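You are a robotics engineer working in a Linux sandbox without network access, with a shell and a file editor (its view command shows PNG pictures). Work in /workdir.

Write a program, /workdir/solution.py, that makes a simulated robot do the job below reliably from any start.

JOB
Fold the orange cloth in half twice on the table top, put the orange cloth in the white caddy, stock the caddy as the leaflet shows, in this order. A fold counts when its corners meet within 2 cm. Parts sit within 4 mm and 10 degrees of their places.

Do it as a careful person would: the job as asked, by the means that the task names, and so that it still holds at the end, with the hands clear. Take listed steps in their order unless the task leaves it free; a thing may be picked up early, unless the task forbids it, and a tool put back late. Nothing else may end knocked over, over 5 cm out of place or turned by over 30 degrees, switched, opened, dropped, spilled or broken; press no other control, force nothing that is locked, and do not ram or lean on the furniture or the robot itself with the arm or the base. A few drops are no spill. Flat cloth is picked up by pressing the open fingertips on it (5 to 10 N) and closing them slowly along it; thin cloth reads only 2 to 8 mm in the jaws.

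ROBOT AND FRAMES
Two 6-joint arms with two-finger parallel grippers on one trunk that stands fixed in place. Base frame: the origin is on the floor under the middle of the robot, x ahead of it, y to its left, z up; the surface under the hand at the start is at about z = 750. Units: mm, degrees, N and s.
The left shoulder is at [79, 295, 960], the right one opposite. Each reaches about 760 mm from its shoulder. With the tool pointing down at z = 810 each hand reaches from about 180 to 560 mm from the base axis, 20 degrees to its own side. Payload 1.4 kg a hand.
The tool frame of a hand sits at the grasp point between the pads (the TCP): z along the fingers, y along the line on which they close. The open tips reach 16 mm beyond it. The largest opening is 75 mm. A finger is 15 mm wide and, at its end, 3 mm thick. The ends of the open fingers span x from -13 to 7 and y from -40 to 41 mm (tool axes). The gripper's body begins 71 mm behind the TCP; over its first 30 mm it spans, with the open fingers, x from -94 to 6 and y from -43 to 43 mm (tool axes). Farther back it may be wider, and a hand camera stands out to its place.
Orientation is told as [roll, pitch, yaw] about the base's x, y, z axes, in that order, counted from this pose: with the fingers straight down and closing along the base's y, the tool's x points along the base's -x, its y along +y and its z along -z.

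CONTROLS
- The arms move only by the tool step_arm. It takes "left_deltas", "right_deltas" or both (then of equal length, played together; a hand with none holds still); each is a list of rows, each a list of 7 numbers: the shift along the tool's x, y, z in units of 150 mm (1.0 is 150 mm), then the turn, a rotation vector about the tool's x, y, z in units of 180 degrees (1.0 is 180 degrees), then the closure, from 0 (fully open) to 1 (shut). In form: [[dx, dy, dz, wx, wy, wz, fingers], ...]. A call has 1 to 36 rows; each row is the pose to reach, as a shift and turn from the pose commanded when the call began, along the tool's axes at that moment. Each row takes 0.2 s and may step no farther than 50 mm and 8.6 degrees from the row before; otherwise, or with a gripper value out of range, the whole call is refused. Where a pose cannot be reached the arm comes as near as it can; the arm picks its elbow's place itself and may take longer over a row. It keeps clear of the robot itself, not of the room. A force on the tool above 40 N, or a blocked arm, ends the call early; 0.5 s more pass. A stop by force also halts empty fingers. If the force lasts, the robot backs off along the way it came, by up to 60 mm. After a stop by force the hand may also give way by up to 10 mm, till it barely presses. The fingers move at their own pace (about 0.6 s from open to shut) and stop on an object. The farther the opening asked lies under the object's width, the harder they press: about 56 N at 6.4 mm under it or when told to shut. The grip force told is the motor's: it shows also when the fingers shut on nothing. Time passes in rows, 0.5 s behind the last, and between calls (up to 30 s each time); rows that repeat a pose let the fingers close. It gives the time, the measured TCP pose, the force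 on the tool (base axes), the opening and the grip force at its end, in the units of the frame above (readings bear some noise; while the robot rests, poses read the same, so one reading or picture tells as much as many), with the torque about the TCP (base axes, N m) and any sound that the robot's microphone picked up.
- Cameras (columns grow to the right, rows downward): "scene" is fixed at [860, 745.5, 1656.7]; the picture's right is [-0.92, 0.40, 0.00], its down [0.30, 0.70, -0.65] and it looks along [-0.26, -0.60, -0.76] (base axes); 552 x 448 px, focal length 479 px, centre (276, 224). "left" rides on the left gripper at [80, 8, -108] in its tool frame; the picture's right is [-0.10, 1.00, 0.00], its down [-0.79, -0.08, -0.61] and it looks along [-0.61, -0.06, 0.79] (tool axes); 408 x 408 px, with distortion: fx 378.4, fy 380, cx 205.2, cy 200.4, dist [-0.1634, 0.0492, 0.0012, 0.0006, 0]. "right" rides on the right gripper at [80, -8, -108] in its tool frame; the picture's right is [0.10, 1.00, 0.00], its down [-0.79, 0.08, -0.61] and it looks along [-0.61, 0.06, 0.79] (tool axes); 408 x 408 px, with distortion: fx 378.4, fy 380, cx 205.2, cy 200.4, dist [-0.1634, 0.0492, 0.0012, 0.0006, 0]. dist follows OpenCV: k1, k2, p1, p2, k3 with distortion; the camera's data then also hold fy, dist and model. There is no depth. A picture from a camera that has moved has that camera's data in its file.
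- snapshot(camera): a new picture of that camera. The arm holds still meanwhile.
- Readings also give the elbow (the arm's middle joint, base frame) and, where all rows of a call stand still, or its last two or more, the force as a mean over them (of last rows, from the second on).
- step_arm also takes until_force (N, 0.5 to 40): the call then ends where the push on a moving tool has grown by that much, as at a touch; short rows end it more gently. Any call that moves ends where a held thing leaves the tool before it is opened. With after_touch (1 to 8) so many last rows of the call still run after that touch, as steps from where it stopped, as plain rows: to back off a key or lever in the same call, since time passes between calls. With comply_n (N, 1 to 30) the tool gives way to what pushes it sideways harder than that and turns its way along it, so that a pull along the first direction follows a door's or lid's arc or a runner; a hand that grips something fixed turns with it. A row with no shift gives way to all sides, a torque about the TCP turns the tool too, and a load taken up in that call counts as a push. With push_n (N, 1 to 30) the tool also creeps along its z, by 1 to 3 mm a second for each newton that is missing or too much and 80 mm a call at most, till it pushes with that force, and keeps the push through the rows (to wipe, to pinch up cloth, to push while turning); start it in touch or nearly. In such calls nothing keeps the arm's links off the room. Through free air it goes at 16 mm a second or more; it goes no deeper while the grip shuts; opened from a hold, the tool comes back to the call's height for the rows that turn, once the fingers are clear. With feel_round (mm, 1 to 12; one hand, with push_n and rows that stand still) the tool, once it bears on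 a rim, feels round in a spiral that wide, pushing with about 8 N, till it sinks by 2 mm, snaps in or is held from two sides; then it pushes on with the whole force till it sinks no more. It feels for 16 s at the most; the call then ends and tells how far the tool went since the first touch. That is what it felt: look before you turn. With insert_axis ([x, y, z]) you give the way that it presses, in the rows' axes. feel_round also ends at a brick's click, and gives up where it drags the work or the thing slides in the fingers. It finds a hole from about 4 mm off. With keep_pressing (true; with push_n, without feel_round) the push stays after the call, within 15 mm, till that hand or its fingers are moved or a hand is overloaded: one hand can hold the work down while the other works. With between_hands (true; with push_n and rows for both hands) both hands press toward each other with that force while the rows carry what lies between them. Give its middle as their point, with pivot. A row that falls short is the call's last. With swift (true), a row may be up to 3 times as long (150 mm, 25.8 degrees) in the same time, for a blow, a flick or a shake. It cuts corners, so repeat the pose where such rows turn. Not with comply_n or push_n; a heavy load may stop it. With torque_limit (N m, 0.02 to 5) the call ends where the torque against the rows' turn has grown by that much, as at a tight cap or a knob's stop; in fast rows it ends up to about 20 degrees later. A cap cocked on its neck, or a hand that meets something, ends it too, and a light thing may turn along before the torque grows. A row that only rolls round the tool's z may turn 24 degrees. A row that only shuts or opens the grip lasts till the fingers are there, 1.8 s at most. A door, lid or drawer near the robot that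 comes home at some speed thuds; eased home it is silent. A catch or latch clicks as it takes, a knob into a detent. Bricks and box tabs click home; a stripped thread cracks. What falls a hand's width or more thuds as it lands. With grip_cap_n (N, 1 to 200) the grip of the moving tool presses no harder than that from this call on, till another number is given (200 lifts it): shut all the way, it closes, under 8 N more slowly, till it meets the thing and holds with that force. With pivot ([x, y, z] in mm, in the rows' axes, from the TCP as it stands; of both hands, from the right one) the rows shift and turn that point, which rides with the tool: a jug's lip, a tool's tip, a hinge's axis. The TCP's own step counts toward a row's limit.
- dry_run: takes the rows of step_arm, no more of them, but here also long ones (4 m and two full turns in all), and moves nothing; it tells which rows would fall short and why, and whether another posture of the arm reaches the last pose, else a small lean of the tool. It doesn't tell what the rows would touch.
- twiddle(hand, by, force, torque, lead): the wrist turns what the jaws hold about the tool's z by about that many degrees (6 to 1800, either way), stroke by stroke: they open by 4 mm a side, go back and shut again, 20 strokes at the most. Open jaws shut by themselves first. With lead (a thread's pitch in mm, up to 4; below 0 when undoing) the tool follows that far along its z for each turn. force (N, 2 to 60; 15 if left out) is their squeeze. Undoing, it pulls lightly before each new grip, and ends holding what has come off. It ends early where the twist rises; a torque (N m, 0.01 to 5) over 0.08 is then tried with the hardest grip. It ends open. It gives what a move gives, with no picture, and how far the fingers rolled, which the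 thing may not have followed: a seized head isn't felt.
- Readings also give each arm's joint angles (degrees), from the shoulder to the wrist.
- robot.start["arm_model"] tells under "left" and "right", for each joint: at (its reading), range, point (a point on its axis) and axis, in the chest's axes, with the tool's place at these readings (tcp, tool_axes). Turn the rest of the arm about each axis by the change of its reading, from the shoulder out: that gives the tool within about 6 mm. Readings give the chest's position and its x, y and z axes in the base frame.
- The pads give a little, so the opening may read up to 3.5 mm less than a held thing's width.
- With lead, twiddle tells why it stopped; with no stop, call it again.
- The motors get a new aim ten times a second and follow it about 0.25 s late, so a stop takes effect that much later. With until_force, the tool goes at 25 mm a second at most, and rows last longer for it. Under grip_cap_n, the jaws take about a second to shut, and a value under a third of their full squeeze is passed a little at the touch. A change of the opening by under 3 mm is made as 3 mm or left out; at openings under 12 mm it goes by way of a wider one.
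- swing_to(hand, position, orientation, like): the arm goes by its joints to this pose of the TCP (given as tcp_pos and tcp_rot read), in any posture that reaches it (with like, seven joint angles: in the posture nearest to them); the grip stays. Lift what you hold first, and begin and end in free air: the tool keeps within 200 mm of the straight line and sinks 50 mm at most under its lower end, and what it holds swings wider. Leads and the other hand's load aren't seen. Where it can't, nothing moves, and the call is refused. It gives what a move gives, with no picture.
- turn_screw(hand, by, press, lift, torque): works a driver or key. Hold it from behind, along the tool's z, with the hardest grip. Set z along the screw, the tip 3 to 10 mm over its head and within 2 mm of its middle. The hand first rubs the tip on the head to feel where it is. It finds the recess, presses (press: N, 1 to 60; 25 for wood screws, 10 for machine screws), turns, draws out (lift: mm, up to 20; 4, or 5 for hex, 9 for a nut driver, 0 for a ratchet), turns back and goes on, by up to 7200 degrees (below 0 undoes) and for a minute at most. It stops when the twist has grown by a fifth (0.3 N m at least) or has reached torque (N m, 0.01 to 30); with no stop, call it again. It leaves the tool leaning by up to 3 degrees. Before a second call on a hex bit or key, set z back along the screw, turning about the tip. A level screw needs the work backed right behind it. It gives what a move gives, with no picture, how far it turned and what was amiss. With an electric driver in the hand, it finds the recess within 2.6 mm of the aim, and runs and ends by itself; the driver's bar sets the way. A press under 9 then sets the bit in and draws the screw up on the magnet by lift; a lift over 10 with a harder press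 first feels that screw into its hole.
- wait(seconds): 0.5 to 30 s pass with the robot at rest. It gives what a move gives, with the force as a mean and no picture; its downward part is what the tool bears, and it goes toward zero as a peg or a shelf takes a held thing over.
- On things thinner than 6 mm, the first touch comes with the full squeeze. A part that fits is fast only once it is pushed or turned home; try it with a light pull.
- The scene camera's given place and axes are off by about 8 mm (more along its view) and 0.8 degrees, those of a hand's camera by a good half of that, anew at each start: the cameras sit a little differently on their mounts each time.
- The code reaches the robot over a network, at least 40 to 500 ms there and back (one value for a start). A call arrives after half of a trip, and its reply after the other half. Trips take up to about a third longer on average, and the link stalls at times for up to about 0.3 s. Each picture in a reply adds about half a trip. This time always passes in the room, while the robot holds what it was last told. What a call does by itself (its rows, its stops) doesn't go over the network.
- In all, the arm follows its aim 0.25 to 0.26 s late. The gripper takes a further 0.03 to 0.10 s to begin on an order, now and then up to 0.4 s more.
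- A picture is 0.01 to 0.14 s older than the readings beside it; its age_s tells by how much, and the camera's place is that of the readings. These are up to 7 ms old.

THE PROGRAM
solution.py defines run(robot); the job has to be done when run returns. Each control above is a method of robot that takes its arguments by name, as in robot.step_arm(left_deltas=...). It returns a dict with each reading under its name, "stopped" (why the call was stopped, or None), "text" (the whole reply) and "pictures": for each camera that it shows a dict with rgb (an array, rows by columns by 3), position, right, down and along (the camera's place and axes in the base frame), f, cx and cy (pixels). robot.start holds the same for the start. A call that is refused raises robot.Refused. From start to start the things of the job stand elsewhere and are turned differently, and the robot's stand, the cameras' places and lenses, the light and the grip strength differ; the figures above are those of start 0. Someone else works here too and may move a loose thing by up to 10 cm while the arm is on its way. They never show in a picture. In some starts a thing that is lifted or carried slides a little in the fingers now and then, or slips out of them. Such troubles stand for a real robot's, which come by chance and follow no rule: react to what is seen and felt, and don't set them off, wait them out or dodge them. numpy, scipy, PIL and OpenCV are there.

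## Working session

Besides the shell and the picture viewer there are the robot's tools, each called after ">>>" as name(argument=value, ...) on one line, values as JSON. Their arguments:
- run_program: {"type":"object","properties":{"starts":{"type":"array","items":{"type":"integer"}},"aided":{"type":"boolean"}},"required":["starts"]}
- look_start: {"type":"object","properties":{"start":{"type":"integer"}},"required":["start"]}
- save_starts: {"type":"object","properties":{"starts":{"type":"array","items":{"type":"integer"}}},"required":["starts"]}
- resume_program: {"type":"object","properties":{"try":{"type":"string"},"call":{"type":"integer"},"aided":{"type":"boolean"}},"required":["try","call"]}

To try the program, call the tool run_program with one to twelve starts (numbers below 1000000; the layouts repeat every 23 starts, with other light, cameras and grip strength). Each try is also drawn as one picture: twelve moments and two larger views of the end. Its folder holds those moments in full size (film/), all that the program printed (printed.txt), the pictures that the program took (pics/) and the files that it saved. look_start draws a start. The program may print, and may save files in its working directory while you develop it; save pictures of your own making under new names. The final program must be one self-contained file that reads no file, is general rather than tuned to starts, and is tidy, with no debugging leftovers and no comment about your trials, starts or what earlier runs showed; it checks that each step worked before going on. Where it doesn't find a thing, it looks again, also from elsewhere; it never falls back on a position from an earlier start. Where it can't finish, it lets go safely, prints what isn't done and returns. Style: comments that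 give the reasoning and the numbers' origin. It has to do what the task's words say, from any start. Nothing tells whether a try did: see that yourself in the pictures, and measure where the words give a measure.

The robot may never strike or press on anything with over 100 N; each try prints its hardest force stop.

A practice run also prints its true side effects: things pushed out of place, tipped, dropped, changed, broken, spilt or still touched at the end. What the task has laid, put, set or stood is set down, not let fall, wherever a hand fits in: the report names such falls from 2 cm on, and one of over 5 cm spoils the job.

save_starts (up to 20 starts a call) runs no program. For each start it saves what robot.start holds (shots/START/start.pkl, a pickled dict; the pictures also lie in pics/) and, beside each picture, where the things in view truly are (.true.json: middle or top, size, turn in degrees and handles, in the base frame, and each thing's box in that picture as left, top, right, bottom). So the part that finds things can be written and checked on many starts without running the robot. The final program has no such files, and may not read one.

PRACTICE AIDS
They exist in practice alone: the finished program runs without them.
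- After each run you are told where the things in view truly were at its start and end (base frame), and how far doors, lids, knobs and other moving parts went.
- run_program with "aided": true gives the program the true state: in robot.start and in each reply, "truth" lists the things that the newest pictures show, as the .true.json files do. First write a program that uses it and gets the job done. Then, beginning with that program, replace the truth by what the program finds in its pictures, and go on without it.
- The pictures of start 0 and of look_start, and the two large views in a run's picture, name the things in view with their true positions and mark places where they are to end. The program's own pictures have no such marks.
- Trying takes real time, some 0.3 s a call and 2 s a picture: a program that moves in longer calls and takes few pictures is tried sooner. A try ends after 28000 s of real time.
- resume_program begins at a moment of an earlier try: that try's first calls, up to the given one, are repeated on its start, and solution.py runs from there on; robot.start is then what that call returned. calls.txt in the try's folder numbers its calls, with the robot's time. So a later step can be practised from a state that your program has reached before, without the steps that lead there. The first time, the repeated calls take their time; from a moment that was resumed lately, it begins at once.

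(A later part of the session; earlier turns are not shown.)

```bash
cd /workdir; cat exp/c2.py exp/cl.py; cat exp/dbg.py exp/s1.py exp/tail.py mk.sh
```

```text
class C2(Cl):
    def spath(s,t,over=20):
        sn=np.sin(np.radians(t)); z0=-min(22,75*sn-8)
        return [(y,z,float(np.clip((9-z)/sn,9,75))) for y,z in((-over-14,z0),(-11,z0),(-9,-8),(-4,1),(-2,4))]
    def pads(s,a,x,a0,sides=(1,-1),t0=40):
        out=[]
        for sg in sides:
            for t in(25,30,35,40,45):
                for an in range(-40,41,10):
                    pad=(t,an,sg); out.append((strain(a,[s.low(x,*w,pad) for w in s.spath(t)[::2]],60,s.things)+((t-t0)/20)**2+((an-a0)/40)**2,pad))
        return sorted(out)
    def scoop(s,a,x,pad,over=20):
        R=s.pad(*pad); log('scoop',a.side,x,pad); P=s.spath(pad[0],over)
        trav(a,contrive({a:(s.at(x,-15,100),R,60)},s.things)[0][a],opening=P[0][2]); dy=0
        for k in range(3):
            low=lambda y,z,g: s.low(x,y+dy,z,g,pad)
            a.move(low(P[0][0],20,P[0][2]),speed=120,opening=P[0][2]); a.rest(); snap(a)
            a.move(low(*P[0]),low(*P[1]),speed=50)
            for y,z,g in P[2:]: a.move(low(y,z,g),speed=40,opening=g)
            grip({a:[0,0]}); a.rest(); snap(a)
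            log('scooped',a.gap,s.lt(a)); print('s',pad[0],a.gap,end=' ')
            if a.gap<18: break
            grip({a:[50,50]}); dy-=5
        assert 1<a.gap<18
    def drag(s,a,p,d,N=4,top=2):
        at=s.at; R=tool(a.bearing(at(*p)),10)
        P=contrive({a:(at(p[0],p[1],top),R,0)},s.things,spare=10)[0][a]; R=P[1]
        trav(a,contrive({a:(at(p[0],p[1],110),R,0)},s.things)[0][a],opening=0)
        a.move(placed(at(p[0],p[1],top+38),R),placed(at(p[0],p[1],top+12),R),speed=100); f0=a.force
        a.move(P,a.leaning(P,TIP,-N*Z),speed=30,free=False); p0=s.lt(a); more=0*X
        for k in range(3):
            Q=placed(at(*(p0+d+more)[:2],top),R); a.move(a.leaning(Q,TIP,-N*Z),speed=40,free=False); e=at_height(p0+d-s.lt(a),0); log('dragged',p0-p,e,a.force-f0)
            if norm(e)<3: break
            more=more+e*.8
        e=s.lt(a); a.move(placed(at(e[0],e[1],top+16),R),placed(at(e[0],e[1],90),R),speed=80)
        return p0,e-p0
    def test(s,tag,p,d,N,top=8):
        C0=s.C; p0,done=s.drag(s.L,at_height(p,0),d,N,top); C=s.inspect(tag,280)
        log('TEST',tag,N,'finger',p0.round(),done.round(),'moves',(C-C0).round().astype(int).tolist()); return C
    def bring(s,over=18):
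        C=s.inspect('start',280,d=380)
        for k in range(6):
            e=vec(over-hang(C[0]),over-hang(C[1])); i=int(abs(e).argmax())
            if abs(e).max()<6: break
            u=unit(at_height(C[1]-C[0],0)); p=C[i]+u*(30,-30)[i]; p[1]=max(12+max(e[i],0),p[1]+20)
            s.drag(s.L,at_height(p,0),-Y*e[i]); C=s.inspect('dragged',280,d=380)
        print('d',k,end=' '); return C
    def fold1(s,over=18,tm=30,free=205,tl=None):
        E=s; L,Rt,at=E.L,E.R,E.at; C=s.bring(); NL,NR=C[:2]
        pads={L:E.pads(L,NL[0]+22,15)[0],Rt:E.pads(Rt,NR[0]-22,-15)[0]}; log(list(pads.values())); pads={a:p[1] for a,p in pads.items()}
        o={}; trav(L,HOME['left'])
        for a,i,dx in((Rt,1,-22),(L,0,22)):
            E.scoop(a,C[i][0]+dx,pads[a]); c0=C[i]; C=E.st('scooped'); o[a]=C[i]-E.lt(a); log('in hand',o[a],c0[0]-E.lt(a)[0],hang(c0))
        span=245-o[Rt][0]+o[L][0]-2; xr=max(E.lt(Rt)[0]-15,362); xs={L:xr-span,Rt:xr}; Rs={a:E.pad(tl or pads[a][0],*pads[a][1:]) for a in pads}; Rm={a:E.pad(tm,*pads[a][1:]) for a in pads}
        def go(prof,speed,R): return s.go([{a:(vec(xs[a],*f(a)),R[a]) for a in xs} for f in prof],speed)
        far={a:np.sqrt((230-norm(o[a][1:]))**2-85**2)-over for a in xs}
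        s.go([{a:(E.lt(a)+vec(0,-10,40),Rm[a]) for a in xs}],60)
        for k in range(3):
            go([lambda a:(-45,235),lambda a:(-45,110)],110,Rm); s.st('hang')
            go([lambda a:(30,100),lambda a:(far[a],85)],90,Rm); s.st('swept'); log('hands',[E.lt(a) for a in xs],list(far.values()))
            go([lambda a:(118-over,95),lambda a:(73-over,82),lambda a:(38-over,52)],70,Rs); C=s.st('back')
            for a in xs: a.rest(); snap(a)
            h={L:hang(C[3]),Rt:hang(C[2])}; print('o',[round(x) for x in h.values()],end=' ')
            if max(abs(x-over) for x in h.values())<9: break
            for a in xs: far[a]+=np.clip(h[a]-over,-35,35)*.8
        dx=(C[3][0]+C[2][0]-(xs[L]+o[L][0]+xs[Rt]+o[Rt][0]))/2
        end={a:vec(xs[a]+dx,norm(o[a][1:])-h[a],9) for a in xs}
        s.go([{a:(end[a]+vec(0,y,z),Rs[a]) for a in Rs} for y,z in((4,16),(0,0))],50); s.st('laid'); log('hands',[E.lt(a) for a in xs])
        for a in Rs: a.rest(); snap(a)
        E.letgo(pads); trav(Rt,HOME['right'])
        return E.inspect('F1',xr-100,2)
    def letgo(s,pads,g=20):
        P={a:a.pose for a in pads}
        for a in pads: a.opening=g
        for y,z in((-8,3),(-32,8),(-40,50)): s.go([{a:(s.loc(P[a][0]+P[a][1]@TIP)+vec(0,y,z),P[a][1]) for a in pads}],40,g)
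        for a in pads: a.rest(); snap(a)
def hang(c): return -c[1] if c[1]>-3 else np.hypot(c[1],min(c[2]-3,0))
class Cl(Exp):
    def st(s,tag,show=False):
        r=snap(s.L,'scene'); c=find(r,'orange cloth')
        if c is None: c=find(snap(s.L),'orange cloth')
        C=s.T.inv(c['own_corners'])[s.idx]-vec(0,-170,750); s.C=C
        d=[round(norm(C[i]-C[j])) for i,j in((0,3),(1,2),(0,1),(2,3),(0,2),(1,3))]
        log('STATE',tag,len(LOG)-1,C.round().astype(int).tolist(),c['top_z'],d)
        if show: print(tag,d[:show],end=' | ')
        return C
    def pad(s,t,a,sg):
        n=vec(0,np.cos(np.radians(t)),np.sin(np.radians(t))); d=np.cos(np.radians(a))*vec(0,n[2],-n[1])+np.sin(np.radians(a))*X
        return s.things.frame[1]@np.c_[np.cross(sg*n,d),sg*n,d]
    def go(s,pts,speed,gap=5,firm=(1,1,1)):
        """pts: list of {arm:(local point,axes)}"""
        like={a:a.pose for a in pts[0]}; P={a:[] for a in pts[0]}
        for pt in pts:
            like,c=contrive({a:(s.at(*p),R,gap) for a,(p,R) in pt.items()},s.things,firmness=firm,like=like)
            log(' way',round(c,1),[(turn_of(pt[a][1].T@like[a][1]).round(),round(a.room(like[a]))) for a in pt])
            for a in pt: P[a].append(like[a])
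        return glide(P,speed,False)
    def lt(s,a): return s.loc(tip(a))
    def drag(s,a,p,d,N=4):
        at=s.at; R=tool(a.bearing(at(*p)),10)
        P=contrive({a:(at(p[0],p[1],2),R,0)},s.things,spare=10)[0][a]; R=P[1]
        trav(a,contrive({a:(at(p[0],p[1],110),R,0)},s.things)[0][a],opening=0)
        a.move(placed(at(p[0],p[1],40),R),placed(at(p[0],p[1],14),R),speed=100); f0=a.force
        a.move(P,a.leaning(P,TIP,-N*Z),speed=30,free=False); p0=s.lt(a); more=0*X
        for k in range(3):
            Q=placed(at(*(p0+d+more)[:2],2),R); a.move(a.leaning(Q,TIP,-N*Z),speed=40,free=False); e=at_height(p0+d-s.lt(a),0); log('dragged',p0-p,e,a.force-f0)
            if norm(e)<3: break
            more=more+e*.8
        e=s.lt(a); a.move(placed(at(e[0],e[1],18),R),placed(at(e[0],e[1],90),R),speed=80)
    def low(s,x,y,z,g,pad): return placed(s.at(x,y,z),s.pad(*pad),TIP-pad[2]*g/2*Y)
    def pads(s,a,x,a0,sides=(1,-1),t0=55):
        out=[]
        for sg in sides:
            for t in(35,40,45,50,55,60):
                for an in range(-30 if sg>0 else -60,61 if sg>0 else 31,10):
                    pad=(t,an,sg); out.append((strain(a,[s.low(x,y,z,g,pad) for y,z,g in((-45,-30,60),(-11,-16,46),(-2,1,8))],40,s.things)+((t-t0)/20)**2+((an-a0)/40)**2,pad))
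        return sorted(out)
    def scoop(s,a,x,pad):
        R=s.pad(*pad); log('scoop',a.side,x,pad)
        trav(a,contrive({a:(s.at(x,-60,100),R,60)},s.things)[0][a],opening=66); dy=0
        for k in range(3):
            low=lambda y,z,g: s.low(x,y+dy,z,g,pad)
            a.move(low(-45,-30,66),speed=120,opening=66); a.rest(); snap(a)
            a.move(low(-28,-32,66),low(-12,-30,66),speed=60)
            for y,z,g in((-10,-16,44),(-5,-5,22),(-2,1,9)): a.move(low(y,z,g),speed=40,opening=g)
            grip({a:[0,0]}); snap(a)
            log('scooped',a.gap,s.lt(a)); print('s',a.gap,end=' ')
            if a.gap<18: break
            grip({a:[50,50]}); dy-=5
        assert 1<a.gap<18
    def letgo(s,pads,g=20):
        P={a:a.pose for a in pads}; up={a:pads[a][2]*P[a][1][:,1] for a in pads}
        for a in pads: a.opening=g
        glide({a:[P[a],P[a]] for a in pads},50,False)
        for y,z in((-32,-6),(-55,25)): s.go([{a:(s.loc(P[a][0]+P[a][1]@TIP)+vec(0,y,z),P[a][1]) for a in pads}],50,g)
        for a in pads: a.rest(); snap(a)
    def inspect(s,tag,x,n=0,a=None,d=300):
        a=a or s.L; s.view(a,s.at(x,30,0),d); return s.st(tag,n)
    def fold1(s,over=20,tm=35,free=205):
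        E=s; L,Rt,at=E.L,E.R,E.at
        C=E.inspect('start',280,d=380)
        for k in range(5):
            NL,NR,FR,FL=C; e=vec(over-hang(NL),over-hang(NR)); log('need',e)
            if abs(e).max()<6: break
            u=unit(at_height(NR-NL,0)); v=np.cross(Z,u); w=np.clip(.5+.9*(e[1]-e[0])/max(abs(e).max(),1)*np.sign(e.sum()),.15,.85)
            d=e[0]+w*(e[1]-e[0]); p=NL+u*w*245+v*(over+14); p[1]=max(p[1],14); E.drag(L,at_height(p,0),-Y*d); C=E.inspect('dragged',280,d=380)
        print('d',k,end=' ')
        pads={L:E.pads(L,NL[0]+22,10)[0],Rt:E.pads(Rt,NR[0]-22,-10)[0]}; log(list(pads.values())); pads={a:p[1] for a,p in pads.items()}
        o={}; trav(L,HOME['left'])
        for a,i,dx in((Rt,1,-22),(L,0,22)):
            E.scoop(a,C[i][0]+dx,pads[a]); c0=C[i]; C=E.st('scooped'); o[a]=C[i]-E.lt(a); log('in hand',o[a],c0[0]-E.lt(a)[0],hang(c0))
        span=245-o[Rt][0]+o[L][0]-2; xr=max(E.lt(Rt)[0]-15,362); xs={L:xr-span,Rt:xr}; Rs={a:E.pad(*pads[a]) for a in pads}; Rm={a:E.pad(tm,*pads[a][1:]) for a in pads}
        def go(prof,speed,R): return s.go([{a:(vec(xs[a],*f(a)),R[a]) for a in xs} for f in prof],speed)
        far={a:np.sqrt(free**2-85**2)-over for a in xs}
        s.go([{a:(E.lt(a)+vec(0,-10,40),Rs[a]) for a in xs}],60)
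        for k in range(3):
            go([lambda a:(-45,200),lambda a:(-45,110)],110,Rm); s.st('hang')
            go([lambda a:(30,100),lambda a:(far[a],85)],90,Rm); s.st('swept')
            go([lambda a:(100,95),lambda a:(55,82),lambda a:(20,52)],70,Rs); C=s.st('back')
            for a in xs: a.rest(); snap(a)
            h={L:hang(C[3]),Rt:hang(C[2])}; print('o',[round(x) for x in h.values()],end=' ')
            if max(abs(x-over) for x in h.values())<7: break
            for a in xs: far[a]+=np.clip(h[a]-over,-35,35)*.9
        dx=(C[3][0]+C[2][0]-(xs[L]+o[L][0]+xs[Rt]+o[Rt][0]))/2
        end={a:vec(xs[a]+dx,norm(o[a][1:])-h[a],7) for a in xs}
        s.go([{a:(end[a]+vec(0,y,z),Rs[a]) for a in Rs} for y,z in((4,16),(0,0))],50); s.st('laid')
        for a in Rs: snap(a)
        E.letgo(pads); trav(Rt,HOME['right'])
        return E.inspect('F1',xr-100,2)
    def fold2(s,C,h=100,ym=15,d=24):
        E=s; NL,NR,FR,FL=C; ends={1:(NR+FR)/2,-1:(NL+FL)/2}; opts=[]
        for a in(E.L,E.R):
            for sg in(1,-1):
                c0,p0=E.pads(a,ends[sg][0]-sg*d,-10*sg,(sg,))[0]; c1,p1=E.pads(a,ends[-sg][0]+sg*d,-p0[1],(-sg,))[0]
                opts.append((c0+c1+(sg>0)*.5,a.side,sg,p0,p1))
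        log(sorted(opts)); _,side,sg,q0,q1=min(opts); a=E.A[side]; a is E.R and trav(E.L,HOME['left']); print(side[0],sg,end=' ')
        i,j=((1,2),(0,3))[::sg]; E.scoop(a,ends[sg][0]-sg*d,q0); C=E.st('scooped'); o=(C[i[0]]+C[i[1]])/2-E.lt(a); log('in hand',o,ends[sg][0]-E.lt(a)[0],hang(ends[sg]))
        B=(C[j[0]]+C[j[1]])/2; p0=E.lt(a); p1=vec(B[0]+o[0],norm(o[1:])-hang(B),12); pts=[]
        for k in np.linspace(0,1,9)[1:]:
            w=np.sin(np.pi*k); p=p0+(p1-p0)*(.5-.5*np.cos(np.pi*k))+vec(0,ym*w,h*w); t=q0[0]+(q1[0]-q0[0])*k
            pts.append({a:(p,E.pad(t+(75-t)*w,q0[1]+(q1[1]-q0[1])*k,sg)@turn(-sg*180*k*Z))})
        E.go(pts[:4],70); E.st('mid'); E.go(pts[4:],70); E.st('laid'); snap(a); E.letgo({a:q1},24)
        if a is E.R: trav(a,HOME['right'])
        return E.inspect('F2',B[0]+sg*50,6,d=240),sg
    def transfer(s,C,sg,d=30,tr=35):
        E=s; c=C.mean(0); x=c[0]+sg*d; a=E.L; _,pad=E.pads(a,x,0)[0]; E.scoop(a,x,pad); E.st('scooped'); R=E.pad(*pad); xt=75 if sg<0 else 10
        E.go([{a:(vec(*p),R)} for p in((x,0,30),(x,10,130),(xt,150,130))],120); E.st('carried')
        R=E.pad(45,*pad[1:]); E.go([{a:(vec(*p),R)} for p in((xt,160,90),(xt,145,50),(xt,120,14))],60); E.st('laid'); snap(a)
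        R=E.pad(tr,*pad[1:]); pad=(tr,*pad[1:]); a.move(s.low(xt,118,8,20,pad),opening=20,speed=40,free=False); E.st('open')
        E.go([{a:(vec(*p),R)} for p in((xt,108,22),(xt,98,50),(xt,90,110))],50,20)
        s.view(a,s.at(xt+sg*30,140,0),240); return s.st('F3',6)
def hang(c): return -c[1] if c[1]>-3 else np.hypot(c[1],min(c[2]-3,0))*(1+.25*min(1,abs(min(c[2]-3,0))/40)*(abs(c[1])>8))


# ---- development only
import pickle, os, time, traceback
np.set_printoptions(suppress=True,precision=1,linewidth=220)
LOG=[]; NOW={}; _F=open('log.txt','w')
START=int(os.getcwd().split('start')[-1]) if 'start' in os.getcwd() else int(os.environ.get('K',0))
def log(*a): print(f"{NOW.get('t',0):6.1f} c{NOW.get('n',0)}",*a,file=_F,flush=True)
def extra(r): return ' '.join(l for l in r['text'].split('\n') if not l.startswith(('left_','right_','chest','time_s','stopped','truth','left joints','right joints')))[:200]
class Spy:
    def __init__(s,r): s.r=r; s.start=r.start; s.Refused=r.Refused; NOW['robot']=s; NOW['truth']=r.start.get('truth')
    def __getattr__(s,n):
        def f(**k):
            o=getattr(s.r,n)(**k); NOW['t']=o.get('time_s',NOW.get('t',0)); NOW['n']=NOW.get('n',0)+1; NOW['reply']=o
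            if n=='snapshot': NOW['truth']=o.get('truth')
            return o
        return f
def loc(p): 
    r=NOW['S'].room
    return p if r.frame is None else r.local(p)
_drive=drive
def drive(paths,free=True,**o):
    s=_drive(paths,free,**o)
    for a,p in paths.items():
        log('  go',a.side[0],len(p),loc(fingertips(a)),'e',a.pose[0]-p[-1][0],turn_of(a.pose[1]@p[-1][1].T),'F',a.force,'gap',a.gap,s or '',extra(NOW['reply']) if s else '')
    return s
_grip=grip
def grip(o,**k):
    s=_grip(o,**k); log('  grip',[(a.side[0],round(r[-1],1),a.gap) for a,r in o.items()],k or '',s or ''); return s
_init=Survey.__init__
def init(s,*a): NOW['S']=s; _init(s,*a)
Survey.__init__=init
_picture=Survey.picture
def picture(s,arm):
    v=_picture(s,arm); LOG.append(dict(view=v,truth=NOW['truth'],t=NOW.get('t'),x=s.x.copy(),mounts=dict(s.mounts),frame=s.room.frame,tool=arm.pose,tag=traceback.extract_stack()[-3].name)); v.n=len(LOG)-1
    log('PIC',len(LOG)-1,arm.side,LOG[-1]['tag']); return v
Survey.picture=picture
def scene():
    v=View(NOW['robot'].snapshot(camera='scene')['pictures']['scene']); v.side='scene'
    LOG.append(dict(view=v,truth=NOW['truth'],t=NOW.get('t'),frame=NOW['S'].room.frame,tag='scene')); return len(LOG)-1
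def traced(cls,name,show=lambda r:r):
    f=getattr(cls,name)
    def g(*a,**k):
        t=time.process_time(); r=f(*a,**k); log(name,show(r),f'{time.process_time()-t:.2f}s'); return r
    setattr(cls,name,g)
traced(Survey,'see_caddy'); traced(Survey,'see_edge'); traced(Room,'route',lambda r:(len(r[0]),round(r[1],1))); traced(Survey,'vantage',lambda r:r is not None)
def find(truth,name,key='centre'):
    return next((t for t in truth or () if t['name']==name and key in t),None)
def save():
    out=[dict(e,view={k:x for k,x in vars(e['view']).items() if k not in('tone','clear')}) for e in LOG]
    S=NOW.get('S')
    pickle.dump(dict(pics=out,start=NOW['robot'].start.get('truth'),x=S and S.x,cov=S and S.cov,mounts=S and S.mounts,frame=S and S.room.frame),open('log.pkl','wb'))
TN=dict(zip(OUTLINES,('sealed blue spray','small refill bottle','small water bottle','orange funnel','neck brush')))
def P(part): return None if part.pose is None else (loc(part.pose[0]),part.pose[1][:,2].round(2))
def hook(cls,name,show):
    f=getattr(cls,name)
    def g(s,*a,**k):
        t=time.process_time(); r=f(s,*a,**k); log('##',name,*show(s,r,*a),f'{time.process_time()-t:.1f}s'); return r
    setattr(cls,name,g)
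def tl(l): return round(np.degrees(np.arctan2(-l[1][2,0],-l[1][2,2])))
hook(Kit,'check',lambda s,r,p,v,pose,*a:(p.name,round(r[1],2),loc(r[0][0]),r[0][0]-pose[0],p.level))
hook(Kit,'plan',lambda s,r,p,*a:(p.name,r and (r[0].side,tl(r[1]),r[1][0].round(),loc(r[2][0]))))
hook(Kit,'in_hand',lambda s,r,v,*a:(r,s.hold[0],round(heading(s.hold[1][::-2,2]),1),loc(s.held[0])))
hook(Stocking,'sight_seat',lambda s,r,p,*a:(None if r is None else (r-s.seat(p),loc(r)),))
hook(Stocking,'sits',lambda s,r,p,v,*a:(p.name,r))
hook(Stocking,'wall_grip',lambda s,r,*a:(r[0].side,r[1][0],tl(r[1])))
hook(Stocking,'locate',lambda s,r,*a:(s.spot(),))
def shove(S):
    room=S.room; a=S.arms['left']; room.park(S.arms['right'])
    for y in (70,80,90):
        R=room.contrive({a:(room.at(260,y,2),tool(a.bearing(room.at(260,y)),15))},0)[a][1]
        room.travel(a,placed(room.at(260,y,40),R),opening=0); p=placed(room.at(260,y,2),R)
        a.move(p,a.leaning(p,FINGERTIPS,-5*Z),speed=50,free=False)
        a.move(a.leaning(placed(room.at(260,8,2),R),FINGERTIPS,-5*Z),speed=80,free=False); a.move(shifted(a.pose,60*Z))
def attempt(K,part,f):
    for k in range(4):
        try: return f(part)
        except Cramped as e: log('CRAMPED',e); print('[cramped]',end=' '); K.make_room(part)
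        except Trouble as e: log('TROUBLE',traceback.format_exc()); print(f'[{e}]',end=' '); K.after_trouble()
    raise Trouble('gave up')
def run(robot):
    S=Survey(robot); S.begin(); K=Kit(S); St=Stocking(K); K.begin(); log('## parts',*[P(p) for p in K.parts]); print('found',round(NOW['t']),end=' ')
    for p in sorted(K.parts,key=lambda p:loc(p.pose[0])[0]):
        if not p.upright and not p.slim: attempt(K,p,K.stand_up); print('up',round(NOW['t']),end=' ')
    shove(S); St.bring(); print('drawn',round(NOW['t']),end=' ')
    for p in K.parts: attempt(K,p,St.stock); print(p.name[:3],round(NOW['t']),end=' ')
    St.put_back(); print('back',round(NOW['t']),St.spot()-St.home)
    for a in K.arms: S.room.park(a)


_run=run
def run(robot):
    try: _run(Spy(robot))
    except Exception as e:
        log(traceback.format_exc()); print('CRASH',repr(e)[:200])
    finally: save()
#!/bin/bash
# mk.sh [exp/file.py] : tmp/sol.py = all modules + debug helpers (+ experiment); tmp/lib.py = modules alone
cat src/*.py > tmp/lib.py
cat src/*.py exp/dbg.py $@ exp/tail.py > tmp/sol.py
```

```bash
cd /workdir; cat src/65_kit.py src/80_stock.py
```

```text
# ------------------------------------------------------------------ handling the parts

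SEEN = 0.27    # a part that is there shows 0.35 to 0.9 of its edges, a wrong guess under 0.25
# Tool axes: the place on the pads where a part's axis is to lie. A lying part is taken nearer to the
# fingertips, which then stay off the table.
PAD, PAD_END = vec(-3, 0, 0), vec(0, 0, 8)
# Heights at which a part is gripped: on its straight flank, with the fingertips just above a hole's rim.
GRIP_HEIGHTS = {"spray": 58, "refill bottle": 57, "water bottle": 57, "funnel": 62, "brush": 62}
SEARCHED = 285    # mm from the table's edge: the strip in which the things of the job stand
NO_LOAD = np.zeros((0, 4))


class Cramped(Trouble):
    """No hand has the room to take a part."""


def backed(pose, distance):
    return pose[0] - distance * pose[1][..., 2], pose[1]


def stands(pose):
    return pose[1][2, 2] > 0.9


class Kit:
    """Finds the five parts, and carries them."""

    def __init__(self, survey):
        self.survey, self.room, self.arms = survey, survey.room, list(survey.arms.values())
        self.parts = [Part(name) for name in OUTLINES]
        self.views, self.seated = [], []
        self.level = np.zeros((0, 3))    # places where a bottle can stand
        self.arm = self.part = self.hold = None    # who carries what, and its pose in the hand

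    def note(self, part, pose):
        part.pose = pose
        self.room.things.pop(part.name, None)
        if pose is not None:
            self.room.things[part.name] = part.balls()

    def others(self, part):
        return [other for other in self.parts if other is not part and other.pose is not None]

    def balls(self):
        return np.vstack([NO_LOAD, *[part.balls() for part in self.others(None)]])

    def check(self, part, view, pose, slack=10):
        """The pose near a guess at which a part rests, and the share of its edges that the picture shows."""
        pose = part.resting(pose[0], pose[1][:, 2])
        spread = (slack, slack, 3, 0.5, 0.5) if stands(pose) else (slack, 3, slack, 0.8, 12)
        pose, share = part.fit(view, pose, spread, self.others(part), (HOLE_DEPTH + 1) * (stands(pose) and part.slim))
        if share > SEEN:
            self.see_level(part, view, pose)
        # One picture tells the distance poorly: the part is where the sight meets its resting height.
        rest, sight = part.resting(pose[0], pose[1][:, 2]), unit(carried(pose, part.length / 2 * Z) - view.pose[0])
        return shifted(rest, at_height(sight, 0) * (rest[0] - pose[0])[2] / sight[2] * (sight[2] < -0.4)), share

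    def see_level(self, part, view, pose):
        """Notes whether a part rests on the brown table, on the cloth or on the grey board."""
        if stands(pose):
            points = pose[0] + (part.radii[0] + 5) * toward(np.arange(0, 360, 15))
        else:
            points = carried(pose, grid(vec(-1, 1) * (part.radius + 4), [0], np.linspace(0, 60, 12)))
        points[:, 2] = TABLE_Z + BOARD / 2
        seen = view.shows(view.project(points)) & (view.pose[0][2] > TABLE_Z + 0.4 * norm(points - view.pose[0]))
        for one, place in [(part, pose), *[(other, other.pose) for other in self.others(part)]]:
            seen &= ~one.covers(points, view.pose[0], place)
        if seen.sum() > 3:
            brown = pick(cv2.GaussianBlur(warmth(view), (0, 0), 1.0), view.project(points[seen]))
            part.level = np.median(np.select([brown < 0.6, brown < 4.2], [BOARD, 0], 3.5))

    def recognise(self, part, views):
        """A part's pose if two of the pictures agree on it, else None."""
        places = self.room.at(*grid(np.arange(-250, TABLE_END, 4), np.arange(-8, SEARCHED + 30, 4)).T)
        places = places[np.any([view.shows(view.project(places + 40 * Z)) for view in views], 0)]
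        best = (SEEN, None)
        for lying in (False, True):
            guess = part.search(views, places, lying)
            fits = sorted((self.check(part, view, guess, 5) for view in views), key=lambda fit: -fit[1])[:2]
            shares = [share for _, share in fits if share >= 0] or [0]
            if np.mean(shares) > best[0]:
                agreed = len(shares) == 2 and shares[1] > 0.7 * SEEN
                best = np.mean(shares), blend(fits[0][0], fits[1][0], 0.5) if agreed else None
                if best[0] > 0.6:
                    break
        return best[1]

    def find(self, parts, x=520):
        """Looks along the table, first around x, until these parts are found."""
        for part in parts:
            self.note(part, None)
        # An unknown part may stand anywhere.
        self.room.boxes["unknown"] = [box(self.room.frame, (-600, TABLE_END), (0, 900), (0, 125))]
        self.views = []
        for middle in np.minimum(x + vec(0, 0, 0, -150, -150, 100, 100, -350, -350, -550, -550), TABLE_END - 110):
            area = self.room.at(*grid((middle - 125, middle + 125), (10, 250), (40,)).T)
            for arm in sorted(self.arms, key=lambda arm: norm(area.mean(0) - TURRET[arm.side])):
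                pose = self.survey.vantage(arm, area, 380, self.views[-2:])
                if pose is not None:
                    self.room.travel(arm, pose, ("unknown",) * bool(fingertips(arm)[2] < TABLE_Z + 125), FULL_GAP)
                    self.views.append(self.survey.picture(arm))
                    break
            for part in parts:
                if part.pose is None and len(self.views) >= 2:
                    self.note(part, self.recognise(part, self.views[-4:]))
            if all(part.pose is not None for part in parts):
                break
        del self.room.boxes["unknown"]
        if any(part.pose is None for part in parts):
            raise Trouble("not found: " + ", ".join(part.name for part in parts if part.pose is None))
        self.level = np.unique(np.vstack([self.level, self.level_spots()]).round(), axis=0)

    def begin(self):
        # Behind the strip stand other things: low ones first, then sprayers and a carton, and on the
        # left the leaflet.
        frame, brush = self.room.frame, self.parts[-1]
        self.room.boxes["behind"] = [box(frame, (190, TABLE_END), (SEARCHED, 900), (0, 75)),
                                     box(frame, (190, TABLE_END), (400, 900), (0, 135)),
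                                     box(frame, (-600, 190), (370, 900), (0, 300))]
        self.find(self.parts)
        if brush.upright:    # it stands near the right end of a block, which may be turned by 15 degrees
            self.room.boxes["holder"] = [box((at_height(brush.pose[0], TABLE_Z), frame[1]), (-96, 30), (-35, 35), (0, 38))]

    def ratings(self, arm, poses, gap, part, retreat):
        """How ill each of many poses, with the way back from it, suits the hand; inf where it cannot be."""
        costs = np.full(len(poses[0]), np.inf)
        rooms = joint_room(arm.joints(poses))
        tried = np.flatnonzero(rooms.min(1) > 3)
        poses, but = chosen(poses, tried), (part.name, self.room.other(arm).side)
        misfits = np.hstack([self.room.misfits(arm, pose, gap, but) for pose in (poses, *retreat(poses))])
        cramped = (np.maximum(25 - rooms[tried], 0) ** 2).sum(1) / 400
        tips = body(arm, poses, gap)[:, :TIP_BALLS]
        fits = (misfits.max(1, initial=0) < 2) & ((tips[..., 2] - tips[..., 3]).min(1, initial=np.inf) > TABLE_Z + 3)
        costs[tried] = np.where(fits, (misfits ** 2).sum(1) / 3 + cramped, np.inf)
        return costs

    def opening(self, part):
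        return 2 * part.radius + 18

    def reach_in(self, part, height):
        """How far the hand goes forward from where it looks to where it grips."""
        return part.length - height + 32 if part.upright else 65

    def plan(self, part, goals, heights):
        """The arm, the grip (as a pose of the hand in the part's frame) and the one of the goals that best
        let the part be taken and set down; or None."""
        # Tilts count from the part's length. The camera sees a held part and its hole best when the
        # hand leans a little; a part that stays lying is best taken from above.
        if stands(goals[0]):
            tilts = np.arange(-65, 66, 13 if part.upright else 5)
            awkward = ((tilts - 15) / 40) ** 2
        else:
            tilts = np.r_[-130:-49:10, 50:131:10]
            awkward = ((abs(tilts) - 90) / 40) ** 2
        azimuths = np.arange(0, 360, 9)
        grips = grid(heights, tilts, azimuths)
        local = placed(grips[:, :1] * Z, tool(grips[:, 2], grips[:, 1]), PAD if part.upright else PAD_END)
        best, way_in = (np.inf, None), self.reach_in(part, min(heights))
        for arm in self.arms:
            taking = self.ratings(arm, compose(part.pose, local), self.opening(part), part,
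                                  lambda poses: (backed(poses, way_in), shifted(poses, 45 * Z))).reshape(-1, len(azimuths))
            useful = np.flatnonzero(np.repeat(np.isfinite(taking.min(1)), len(azimuths)))
            for rank, goal in enumerate(goals if len(useful) else ()):
                setting = np.full(len(grips), np.inf)
                setting[useful] = self.ratings(arm, compose(goal, chosen(local, useful)), self.opening(part) - 6, part,
                                               lambda poses: (backed(poses, 50), shifted(poses, 60 * Z)))
                setting = setting.reshape(taking.shape)
                costs = (taking + (setting.min(1, keepdims=True) if stands(goal) else setting)).ravel()
                costs += np.interp(grips[:, 1], tilts, awkward) + 0.3 * rank
                if costs.min() < best[0]:
                    best = costs.min(), (arm, chosen(local, costs.argmin()), goal)
        return best[1]

    def take(self, part, goals, heights):
        """Grips a part and lifts it. Returns the one of the goals that it is to go to."""
        for _ in range(6):
            plan = self.plan(part, goals, heights)
            if plan is None:
                raise Cramped(f"no hand can take the {part.name} and set it down")
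            arm, local, goal = plan
            way_in, before = self.reach_in(part, local[0][2]), part.pose
            self.room.travel(arm, backed(compose(before, local), way_in), (), FULL_GAP)
            pose, share = self.check(part, self.survey.picture(arm), before)
            if share < SEEN:
                self.find([part], self.room.local(before[0])[0])
                continue
            self.note(part, pose)
            if apart(before, pose)[0] > 15:
                continue
            grasp = compose(pose, local)
            if not arm.move(backed(grasp, way_in - 10), backed(grasp, 18), speed=110, opening=self.opening(part)):
                arm.move(grasp, speed=50)
                arm.settle(grasp, 2.5, 1)
                grip({arm: [0] * 3}, grip_cap_n=45)
                if abs(arm.gap + 1.5 - 2 * part.radius) < 3:
                    # The pads have centred the part between them; its x axis is taken along theirs.
                    place, axes = relative(arm.pose, pose)
                    axis, start = unit(axes[:, 2] * vec(1, 0, 1)), arm.pose
                    if not arm.move(shifted(start, 12 * Z), shifted(start, 45 * Z), speed=60, free=False):
                        if part.upright and not part.slim:
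                            self.level = np.vstack([self.level, pose[0]])
                        self.note(part, None)
                        self.arm, self.part = arm, part
                        self.holding((place * vec(1, 0, 1), np.c_[np.cross(Y, axis), Y, axis]))
                        return goal
                    arm.move(shifted(arm.pose, -6 * Z), speed=30, free=False)    # it slid out: let it stand again
                grip({arm: [self.opening(part)] * 2})
            arm.move(backed(arm.pose, way_in), speed=100)
        raise Trouble(f"the {part.name} could not be gripped")

    def holding(self, hold):
        self.hold = hold
        self.arm.load = NO_LOAD if hold is None else self.part.balls(hold)
        if hold is None:
            self.arm = self.part = None

    @property
    def held(self):
        return compose(self.arm.pose, self.hold)

    def in_hand(self, view, felt=False):
        """Corrects the held part's pose by a picture. Returns whether the part was seen. Its depth in
        the grip is kept unless it has clearly slid; if that depth was `felt`, it is kept anyway."""
        part, arm = self.part, self.arm
        others = self.others(part)
        pose, share = part.fit(view, self.held, (8, 1.5, 0.8, 1, 5), others)
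        if not felt:
            slid, slid_share = part.fit(view, pose, (4, 1.5, 10, 1, 4), others)
            if slid_share > share and norm(slid[0] - pose[0]) > 8:
                pose, share = slid, slid_share
        if 0 <= share < SEEN:
            guesses = [compose(arm.pose, compose((np.zeros(3), about(Y, tilt)), compose(self.hold, (-slide * Z, np.eye(3)))))
                       for slide, tilt in grid((0, 20, 40), (0, 15, -15))]
            other, other_share = max((part.fit(view, guess, (8, 1.5, 10, 1, 8), others) for guess in guesses),
                                     key=lambda fit: fit[1])
            if other_share > share + 0.15:
                pose, share = other, other_share
        if share > 0.6 * SEEN:
            self.holding(relative(arm.pose, pose))
        return share > 0.6 * SEEN

    def settings(self, foot):
        """The hand's poses all around that stand the held part on `foot`, and how ill each suits it."""
        arm = self.arm
        poses = compose((foot, about(Z, np.arange(0, 360, 3.0))), inverted(self.hold))
        arm.load = NO_LOAD
        but = (self.room.other(arm).side,)
        costs = sum(self.room.strain(arm, pose, self.opening(self.part) - 6, but)
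                    for pose in (poses, backed(poses, 50), shifted(poses, 60 * Z))) / 3
        self.holding(self.hold)
        # The camera is to see the foot past the other parts.
        eyes = compose(poses, self.survey.mounts[arm.side])[0][:, None]
        sights = (foot + HOLE_DEPTH * Z + unit(eyes - foot) * np.arange(20, 120, 10)[:, None]) @ np.eye(3, 4)
        costs += 0.7 * (clearance(sights, np.vstack([self.balls(), np.zeros(4)])).min(1) < 4)
        return poses, costs + (np.maximum(25 - joint_room(arm.joints(poses)), 0) ** 2).sum(1) / 400

    def setting(self, foot, like=None):
        """The hand's pose that stands the held part on `foot`, turned as it suits best or as in `like`."""
        if like is not None:
            return compose((foot, about(Z, heading(like[1] @ self.hold[1][:, 1]) - 90)), inverted(self.hold))
        poses, costs = self.settings(foot)
        if costs.min() > 60:
            raise Trouble(f"the hand cannot set the {self.part.name} down as it holds it")
        return chosen(poses, costs.argmin())

    def release(self):
        """Opens the fingers where the part rests, draws back and takes a picture of it."""
        arm, part = self.arm, self.part
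< truncated lines 271-338 >
...carried(goal, middle), spin @ self.arm.pose[1], carried(self.hold, middle))
        self.room.travel(self.arm, shifted(pose, 35 * Z), speed=170)
        self.arm.move(shifted(pose, 10 * Z), shifted(pose, -5 * Z), speed=30, free=False)
        pose, share = self.check(part, self.release(), part.pose)
        self.note(part, pose)

    def make_room(self, part):
        """Sets the nearest standing bottle farther away from a part."""
        def distance(pose):
            return norm((pose[0] - part.pose[0])[:2])

        for other in sorted(self.others(part), key=lambda other: distance(other.pose)):
            if other.upright and not other.slim and other not in self.seated:
                goals = [goal for goal in self.free_spots(other) if distance(goal) > distance(other.pose) + 20]
                goals.sort(key=distance, reverse=True)
                if goals and self.plan(other, goals, (GRIP_HEIGHTS[other.name],)):
                    return self.set_down([self.take(other, goals, (GRIP_HEIGHTS[other.name],))])
        raise Trouble(f"no room can be made around the {part.name}")

    def set_down(self, goals):
        """Stands the held part on the one of these free places that suits the hand best."""
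        arm, part = self.arm, self.part
        foot = min((goal[0] for goal in goals), key=lambda foot: self.settings(foot)[1].min())
        pose, part.level = self.setting(foot), foot[2] - TABLE_Z
        self.room.travel(arm, shifted(pose, 40 * Z), speed=170)
        arm.move(shifted(pose, 25 * Z), speed=60)
        self.in_hand(self.survey.picture(arm))
        pose = self.setting(foot, pose)
        arm.move(shifted(pose, 12 * Z), shifted(pose, -7 * Z), speed=25, free=False)
        pose, share = self.check(part, self.release(), part.pose)
        self.note(part, pose if share > SEEN else None)
        if share < SEEN:
            raise Trouble(f"the {part.name} does not stand")

    def after_trouble(self):
        """Finds out whether a carried part is still in the hand, and empties a hand that has lost it."""
        arm = self.arm
        if arm is not None and (arm.gap < 5 or not self.in_hand(self.survey.picture(arm))):
            grip({arm: [self.opening(self.part)] * 2})
            self.holding(None)


# ------------------------------------------------------------------ stocking the caddy

CADDY_MIDDLE = vec(0, (TRAY_BACK + BLOCK_BACK) / 2, 0)
# The caddy's way (x, y, turn) in the room's frame. It is turned near the edge, where its corners,
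# 177 from its middle, clear the things behind the strip.
TURNING = vec((90, 140, 0), (150, 108, -35), (190, 108, -60))


def at_height_of(pose, other, above):
    """A pose moved straight up or down to `above` mm over another."""
    return at_height(pose[0], other[0][2] + above), pose[1]


class Stocking:
    """The holes are beyond the reach of an upright hand. So the caddy is drawn to the place where the
    cloth lay, with its holes toward the parts, and is put back afterwards."""

    def __init__(self, kit):
        self.kit, self.survey, self.room = kit, kit.survey, kit.room
        self.home = self.spot()

    def spot(self):
        """The caddy's middle and turn in the room's frame."""
        place, axes = relative(self.room.frame, self.survey.caddy)
        return np.r_[(place + axes @ CADDY_MIDDLE)[:2], heading(axes[:, 0])]

    def pose(self, spots):
        axes = self.room.frame[1] @ about(Z, spots[..., 2])
        return self.room.at(spots[..., 0], spots[..., 1]) - axes @ CADDY_MIDDLE, axes

    def seat(self, part, caddy=None):
        """Where a part's foot belongs."""
        return carried(caddy or self.survey.caddy, vec(HOLE_X[self.kit.parts.index(part)], HOLE_Y, BLOCK_TOP - HOLE_DEPTH))

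    def follow(self):
        for part in self.kit.seated:
            self.kit.note(part, (self.seat(part), np.eye(3)))

    def locate(self, arm):
        """Looks for the caddy around where it is thought to be."""
        views = []
        for attempt in range(4):
            views.append(self.survey.look(arm, self.survey.caddy_corners(), 320 + 50 * attempt, earlier=views))
            view = views[-1].without(self.kit.balls())
            if self.survey.see_caddy(view, 30):
                return self.follow()
            score, spot = spot_caddy(view)    # someone may have moved it
            if score > 0.58 or attempt == 1:
                self.survey.guess(self.survey.CADDY, spot if score > 0.58 else self.survey.x[self.survey.CADDY],
                                  np.diag(vec(20, 20, 6) ** 2))
                self.follow()
                if self.survey.see_caddy(views[-1].without(self.kit.balls()), 48):
                    return self.follow()
        raise Trouble("the caddy was lost from sight")

    def wall_grip(self, spots):
        """The arm and the grip on one of the tray's walls, in the caddy's frame, that suit the whole way."""
        side = CADDY_HALF - WALL / 2
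        walls = np.array([*[(s * side, y, 90) for s in (-1, 1) for y in range(-75, 60, 20)],
                          *[(x, TRAY_BACK + WALL / 2, 0) for x in range(-100, 101, 25)]])
        grips = grid(range(len(walls)), (0, 180), range(-35, 46, 5))
        walls = walls[grips[:, 0].astype(int)]
        # The fingertips end 4 mm above the tray's floor.
        local = placed(np.c_[walls[:, :2], np.full(len(walls), TRAY_FLOOR + 7)], tool(walls[:, 2] + grips[:, 1], grips[:, 2]))
        riders = [part.name for part in self.kit.seated]
        best = (np.inf, None, None)
        for arm in self.kit.arms:
            rooms = np.min([joint_room(arm.joints(compose(self.pose(spot), local))) for spot in spots], 0)
            tried = np.argsort(-rooms.min(1))[:150]
            costs = (np.maximum(20 - rooms[tried], 0) ** 2).sum(1) / 100 + 1000 * (rooms[tried].min(1) < 2)
            but = ("caddy", self.room.other(arm).side)
            for i, spot in enumerate(spots):
                poses = compose(self.pose(spot), chosen(local, tried))
                costs += self.room.strain(arm, poses, 26, (*but, *riders, "cloth") if i else but) / (len(spots) if i else 1)
            if costs.min() < best[0]:
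                best = costs.min(), arm, chosen(local, tried[costs.argmin()])
        if best[0] > 500:
            raise Trouble("no hand can draw the caddy")
        return best[1:]

    def draw(self, marks):
        """Slides the caddy through these spots by a wall of its tray."""
        for attempt in range(3):
            way = np.vstack([self.spot(), marks])
            way[0, 2] = way[1, 2] + wrap(way[0, 2] - way[1, 2])
            spots = np.vstack([np.linspace(a, b, int(max(norm(b - a) / 25, 2)), endpoint=False)
                               for a, b in zip(way[:-1], way[1:])] + [way[-1]])
            arm, local = self.wall_grip(spots)
            self.room.park(self.room.other(arm))
            self.room.travel(arm, shifted(compose(self.survey.caddy, local), 55 * Z), opening=FULL_GAP)
            if not self.survey.see_caddy(self.survey.picture(arm).without(self.kit.balls()), 18):
                self.locate(arm)
                self.room.travel(arm, shifted(compose(self.survey.caddy, local), 55 * Z))
            grasp = compose(self.survey.caddy, local)
            arm.move(shifted(grasp, 22 * Z), speed=100, opening=26)
            arm.move(grasp, speed=50)
            grip({arm: [0] * 2}, grip_cap_n=200)
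            if 0.8 < arm.gap < 9 and apart(arm.pose, grasp)[0] < 7:
                path = [compose(self.pose(spot), local) for spot in spots[1:]]
                if not arm.move(*path, speed=70, free=False):
                    for _ in range(2):    # the soft arm lags behind: pull on by as much
                        arm.move(path[-1], speed=40, free=False, onward=True)
                arm.relax()
            place, axes = compose(arm.pose, inverted(local))
            moved = compose((place, axes), inverted(self.survey.caddy))
            self.survey.guess(self.survey.CADDY, np.r_[place[:2], heading(axes[:, 0])], np.diag(vec(12, 12, 5) ** 2))
            self.follow()
            if "cloth" in self.room.things:
                self.room.things["cloth"][:, :2] = carried(moved, self.room.things["cloth"][:, :3])[:, :2]
            grip({arm: [24] * 2})
            arm.move(shifted(arm.pose, 20 * Z), shifted(arm.pose, 60 * Z), speed=100)
            self.locate(arm)
            off = self.spot() - marks[-1]
            if norm(off[:2]) < 24 + 8 * attempt and abs(wrap(off[2])) < 12:
                return
            # Go on with the mark after the one that it has got to.
            marks = marks[min(norm(way - self.spot()).argmin(), len(marks) - 1):]
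        raise Trouble("the caddy could not be drawn to its place")

    def bring(self):
        # The parts' board reaches up to 140 mm to the left of the brush.
        lefts = self.room.local(self.kit.balls()[:, :3])[:, 0] - self.kit.balls()[:, 3]
        limit = min(lefts.min() - 18, self.room.local(self.kit.parts[-1].pose[0])[0] - 140)
        self.draw(np.vstack([TURNING, (np.clip(limit - CADDY_HALF, 200, 300), 140, -90)]))

    def put_back(self):
        self.draw(np.vstack([TURNING[::-1], self.home]))

    def sight_seat(self, part, view, pose, guess, search):
        """A part's seat as this very picture shows it, which is free of the arm's errors; or None. It is
        within `search` mm of `guess`, and the part is at `pose`."""
        caddy, eye, seat = self.survey.caddy, view.pose[0], self.seat(part)
        points, tangents = caddy_edges((eye - caddy[0]) @ caddy[1], 3)
        points, tangents = carried(caddy, points), tangents @ caddy[1].T
        useful = (norm(points - seat - HOLE_DEPTH * Z) < 60) & ~part.covers(points, eye, pose)
        for other in self.kit.others(part):
            useful &= ~other.covers(points, eye)
        spots, steps = view.across(points, tangents)
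        useful &= view.shows(spots)
        points, steps = points[useful], steps[useful]
        if len(points) < 15:
            return None
        white, shifts = view.tone.min(2), guess - seat + grid(*[range(-search, search + 1)] * 2, [0])
        (du, dv), tried = slopes(white, 2.0), view.project(points + shifts[:, None])
        score = np.clip(pick(du, tried) * steps[:, 0] + pick(dv, tried) * steps[:, 1], -0.1, 0.4).sum(1)
        shift, image = shifts[score.argmax()], cv2.GaussianBlur(white, (0, 0), 0.9)
        for reach in (4, 2.5):
            found, weight = view.edges(image, view.project(points + shift), steps, reach, lambda d: d / 0.5)
            shift, miss, _ = robust_fit(lambda x: ((view.project(points + x) - found) * steps).sum(1) * weight,
                                        shift, reach / 3, (guess - seat, vec(search, search, 0.1) / 2))
        good = (weight > 0.4) & (abs(miss) < 1.2)
        return seat + shift if good.sum() > max(12, 0.35 * len(points)) else None

    def insert(self):
        """Sets the held part into its hole. Returns where the hole was seen."""
        kit, arm, part = self.kit, self.kit.arm, self.kit.part
        for _ in range(2):
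            pose = kit.setting(self.seat(part))
            self.room.travel(arm, shifted(pose, (HOLE_DEPTH + 40) * Z), speed=170)
            view = self.survey.picture(arm)
            kit.in_hand(view)
            foot = self.sight_seat(part, view, kit.held, self.seat(part), 12)
            if foot is not None:
                break
            self.locate(arm)
        else:
            raise Trouble(f"the hole for the {part.name} is not seen")
        arm.move(shifted(kit.setting(foot, pose), (HOLE_DEPTH + 20) * Z), speed=50)
        felt = False
        for _ in range(5):
            view = self.survey.picture(arm)
            kit.in_hand(view, felt)
            seen = self.sight_seat(part, view, kit.held, foot, 4)
            foot = foot if seen is None else seen
            pose = kit.setting(foot, pose)
            self.hover(foot + (HOLE_DEPTH + 7) * Z, pose)
            arm.move(at_height_of(arm.pose, pose, HOLE_DEPTH - 11), speed=25, free=False, onward=True)
            if (arm.pose[0] - pose[0])[2] < HOLE_DEPTH - 6:
                # The hole leads now: go straight down from where it has put the hand, rocking if it jams.
                down = at_height_of(arm.pose, pose, -6)
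                arm.move(down, speed=35, free=False, onward=True)
                for depth in (2, 8):
                    if (arm.pose[0] - pose[0])[2] > 4:
                        arm.move(*[shifted(down, 3 * toward(a) - depth * Z) for a in range(0, 400, 60)],
                                 shifted(down, -depth * Z), speed=30, free=False)
                if (arm.pose[0] - pose[0])[2] < 14:
                    return foot
            if (arm.pose[0] - pose[0])[2] > HOLE_DEPTH - 12:
                # It stands on the rim, which tells how deep it is in the grip.
                kit.holding(relative(arm.pose, (at_height(kit.held[0], foot[2] + HOLE_DEPTH - 1), kit.held[1])))
                felt = True
            arm.move(at_height_of(arm.pose, kit.setting(foot, pose), HOLE_DEPTH + 14), speed=40, free=False)
        raise Trouble(f"the {part.name} does not enter its hole")

    def hover(self, point, pose):
        """Brings the held part's foot from above to a point. The rim's chamfer catches it from 3 mm off,
        and the sticking joints scatter as much, so the hand comes down anew until it is well within."""
        arm, drift = self.kit.arm, np.zeros(3)
        for attempt in range(12):
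            aim = self.kit.setting(point - drift, pose)
            arm.move(shifted(aim, 13 * Z), aim, speed=45, free=False)
            miss = self.kit.held[0] - point
            if norm(miss[:2]) < 1.2 + 0.12 * attempt and miss[2] > -5:
                break
            drift += 0.6 * miss

    def sits(self, part, view, guess):
        """Whether a picture shows a part down in its hole; None if it cannot tell."""
        foot = self.sight_seat(part, view, (guess, np.eye(3)), guess, 3)
        foot = guess if foot is None else foot
        pose, share = part.fit(view, (foot, np.eye(3)), (1.5, 1.5, 12, 2, 2), self.kit.others(part), HOLE_DEPTH + 1)
        return None if share < 0 else share > SEEN and norm(pose[0] - foot) < 9

    def stock(self, part):
        kit = self.kit
        if kit.part is None:
            if part.pose is None:
                kit.find([part], 420)
            if not part.upright and not part.slim:
                kit.stand_up(part)
            goals, heights = [(self.seat(part), np.eye(3))], (GRIP_HEIGHTS[part.name],)
            if not part.upright and kit.plan(part, goals, heights) is None:
                kit.lay_out(part, lambda: kit.plan(part, goals, heights))
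            kit.take(part, goals, heights)
        foot = self.insert()
        if not self.sits(part, kit.release(), foot):
            kit.note(part, None)
            raise Trouble(f"the {part.name} does not sit in its hole")
        kit.seated.append(part)
        self.follow()
```

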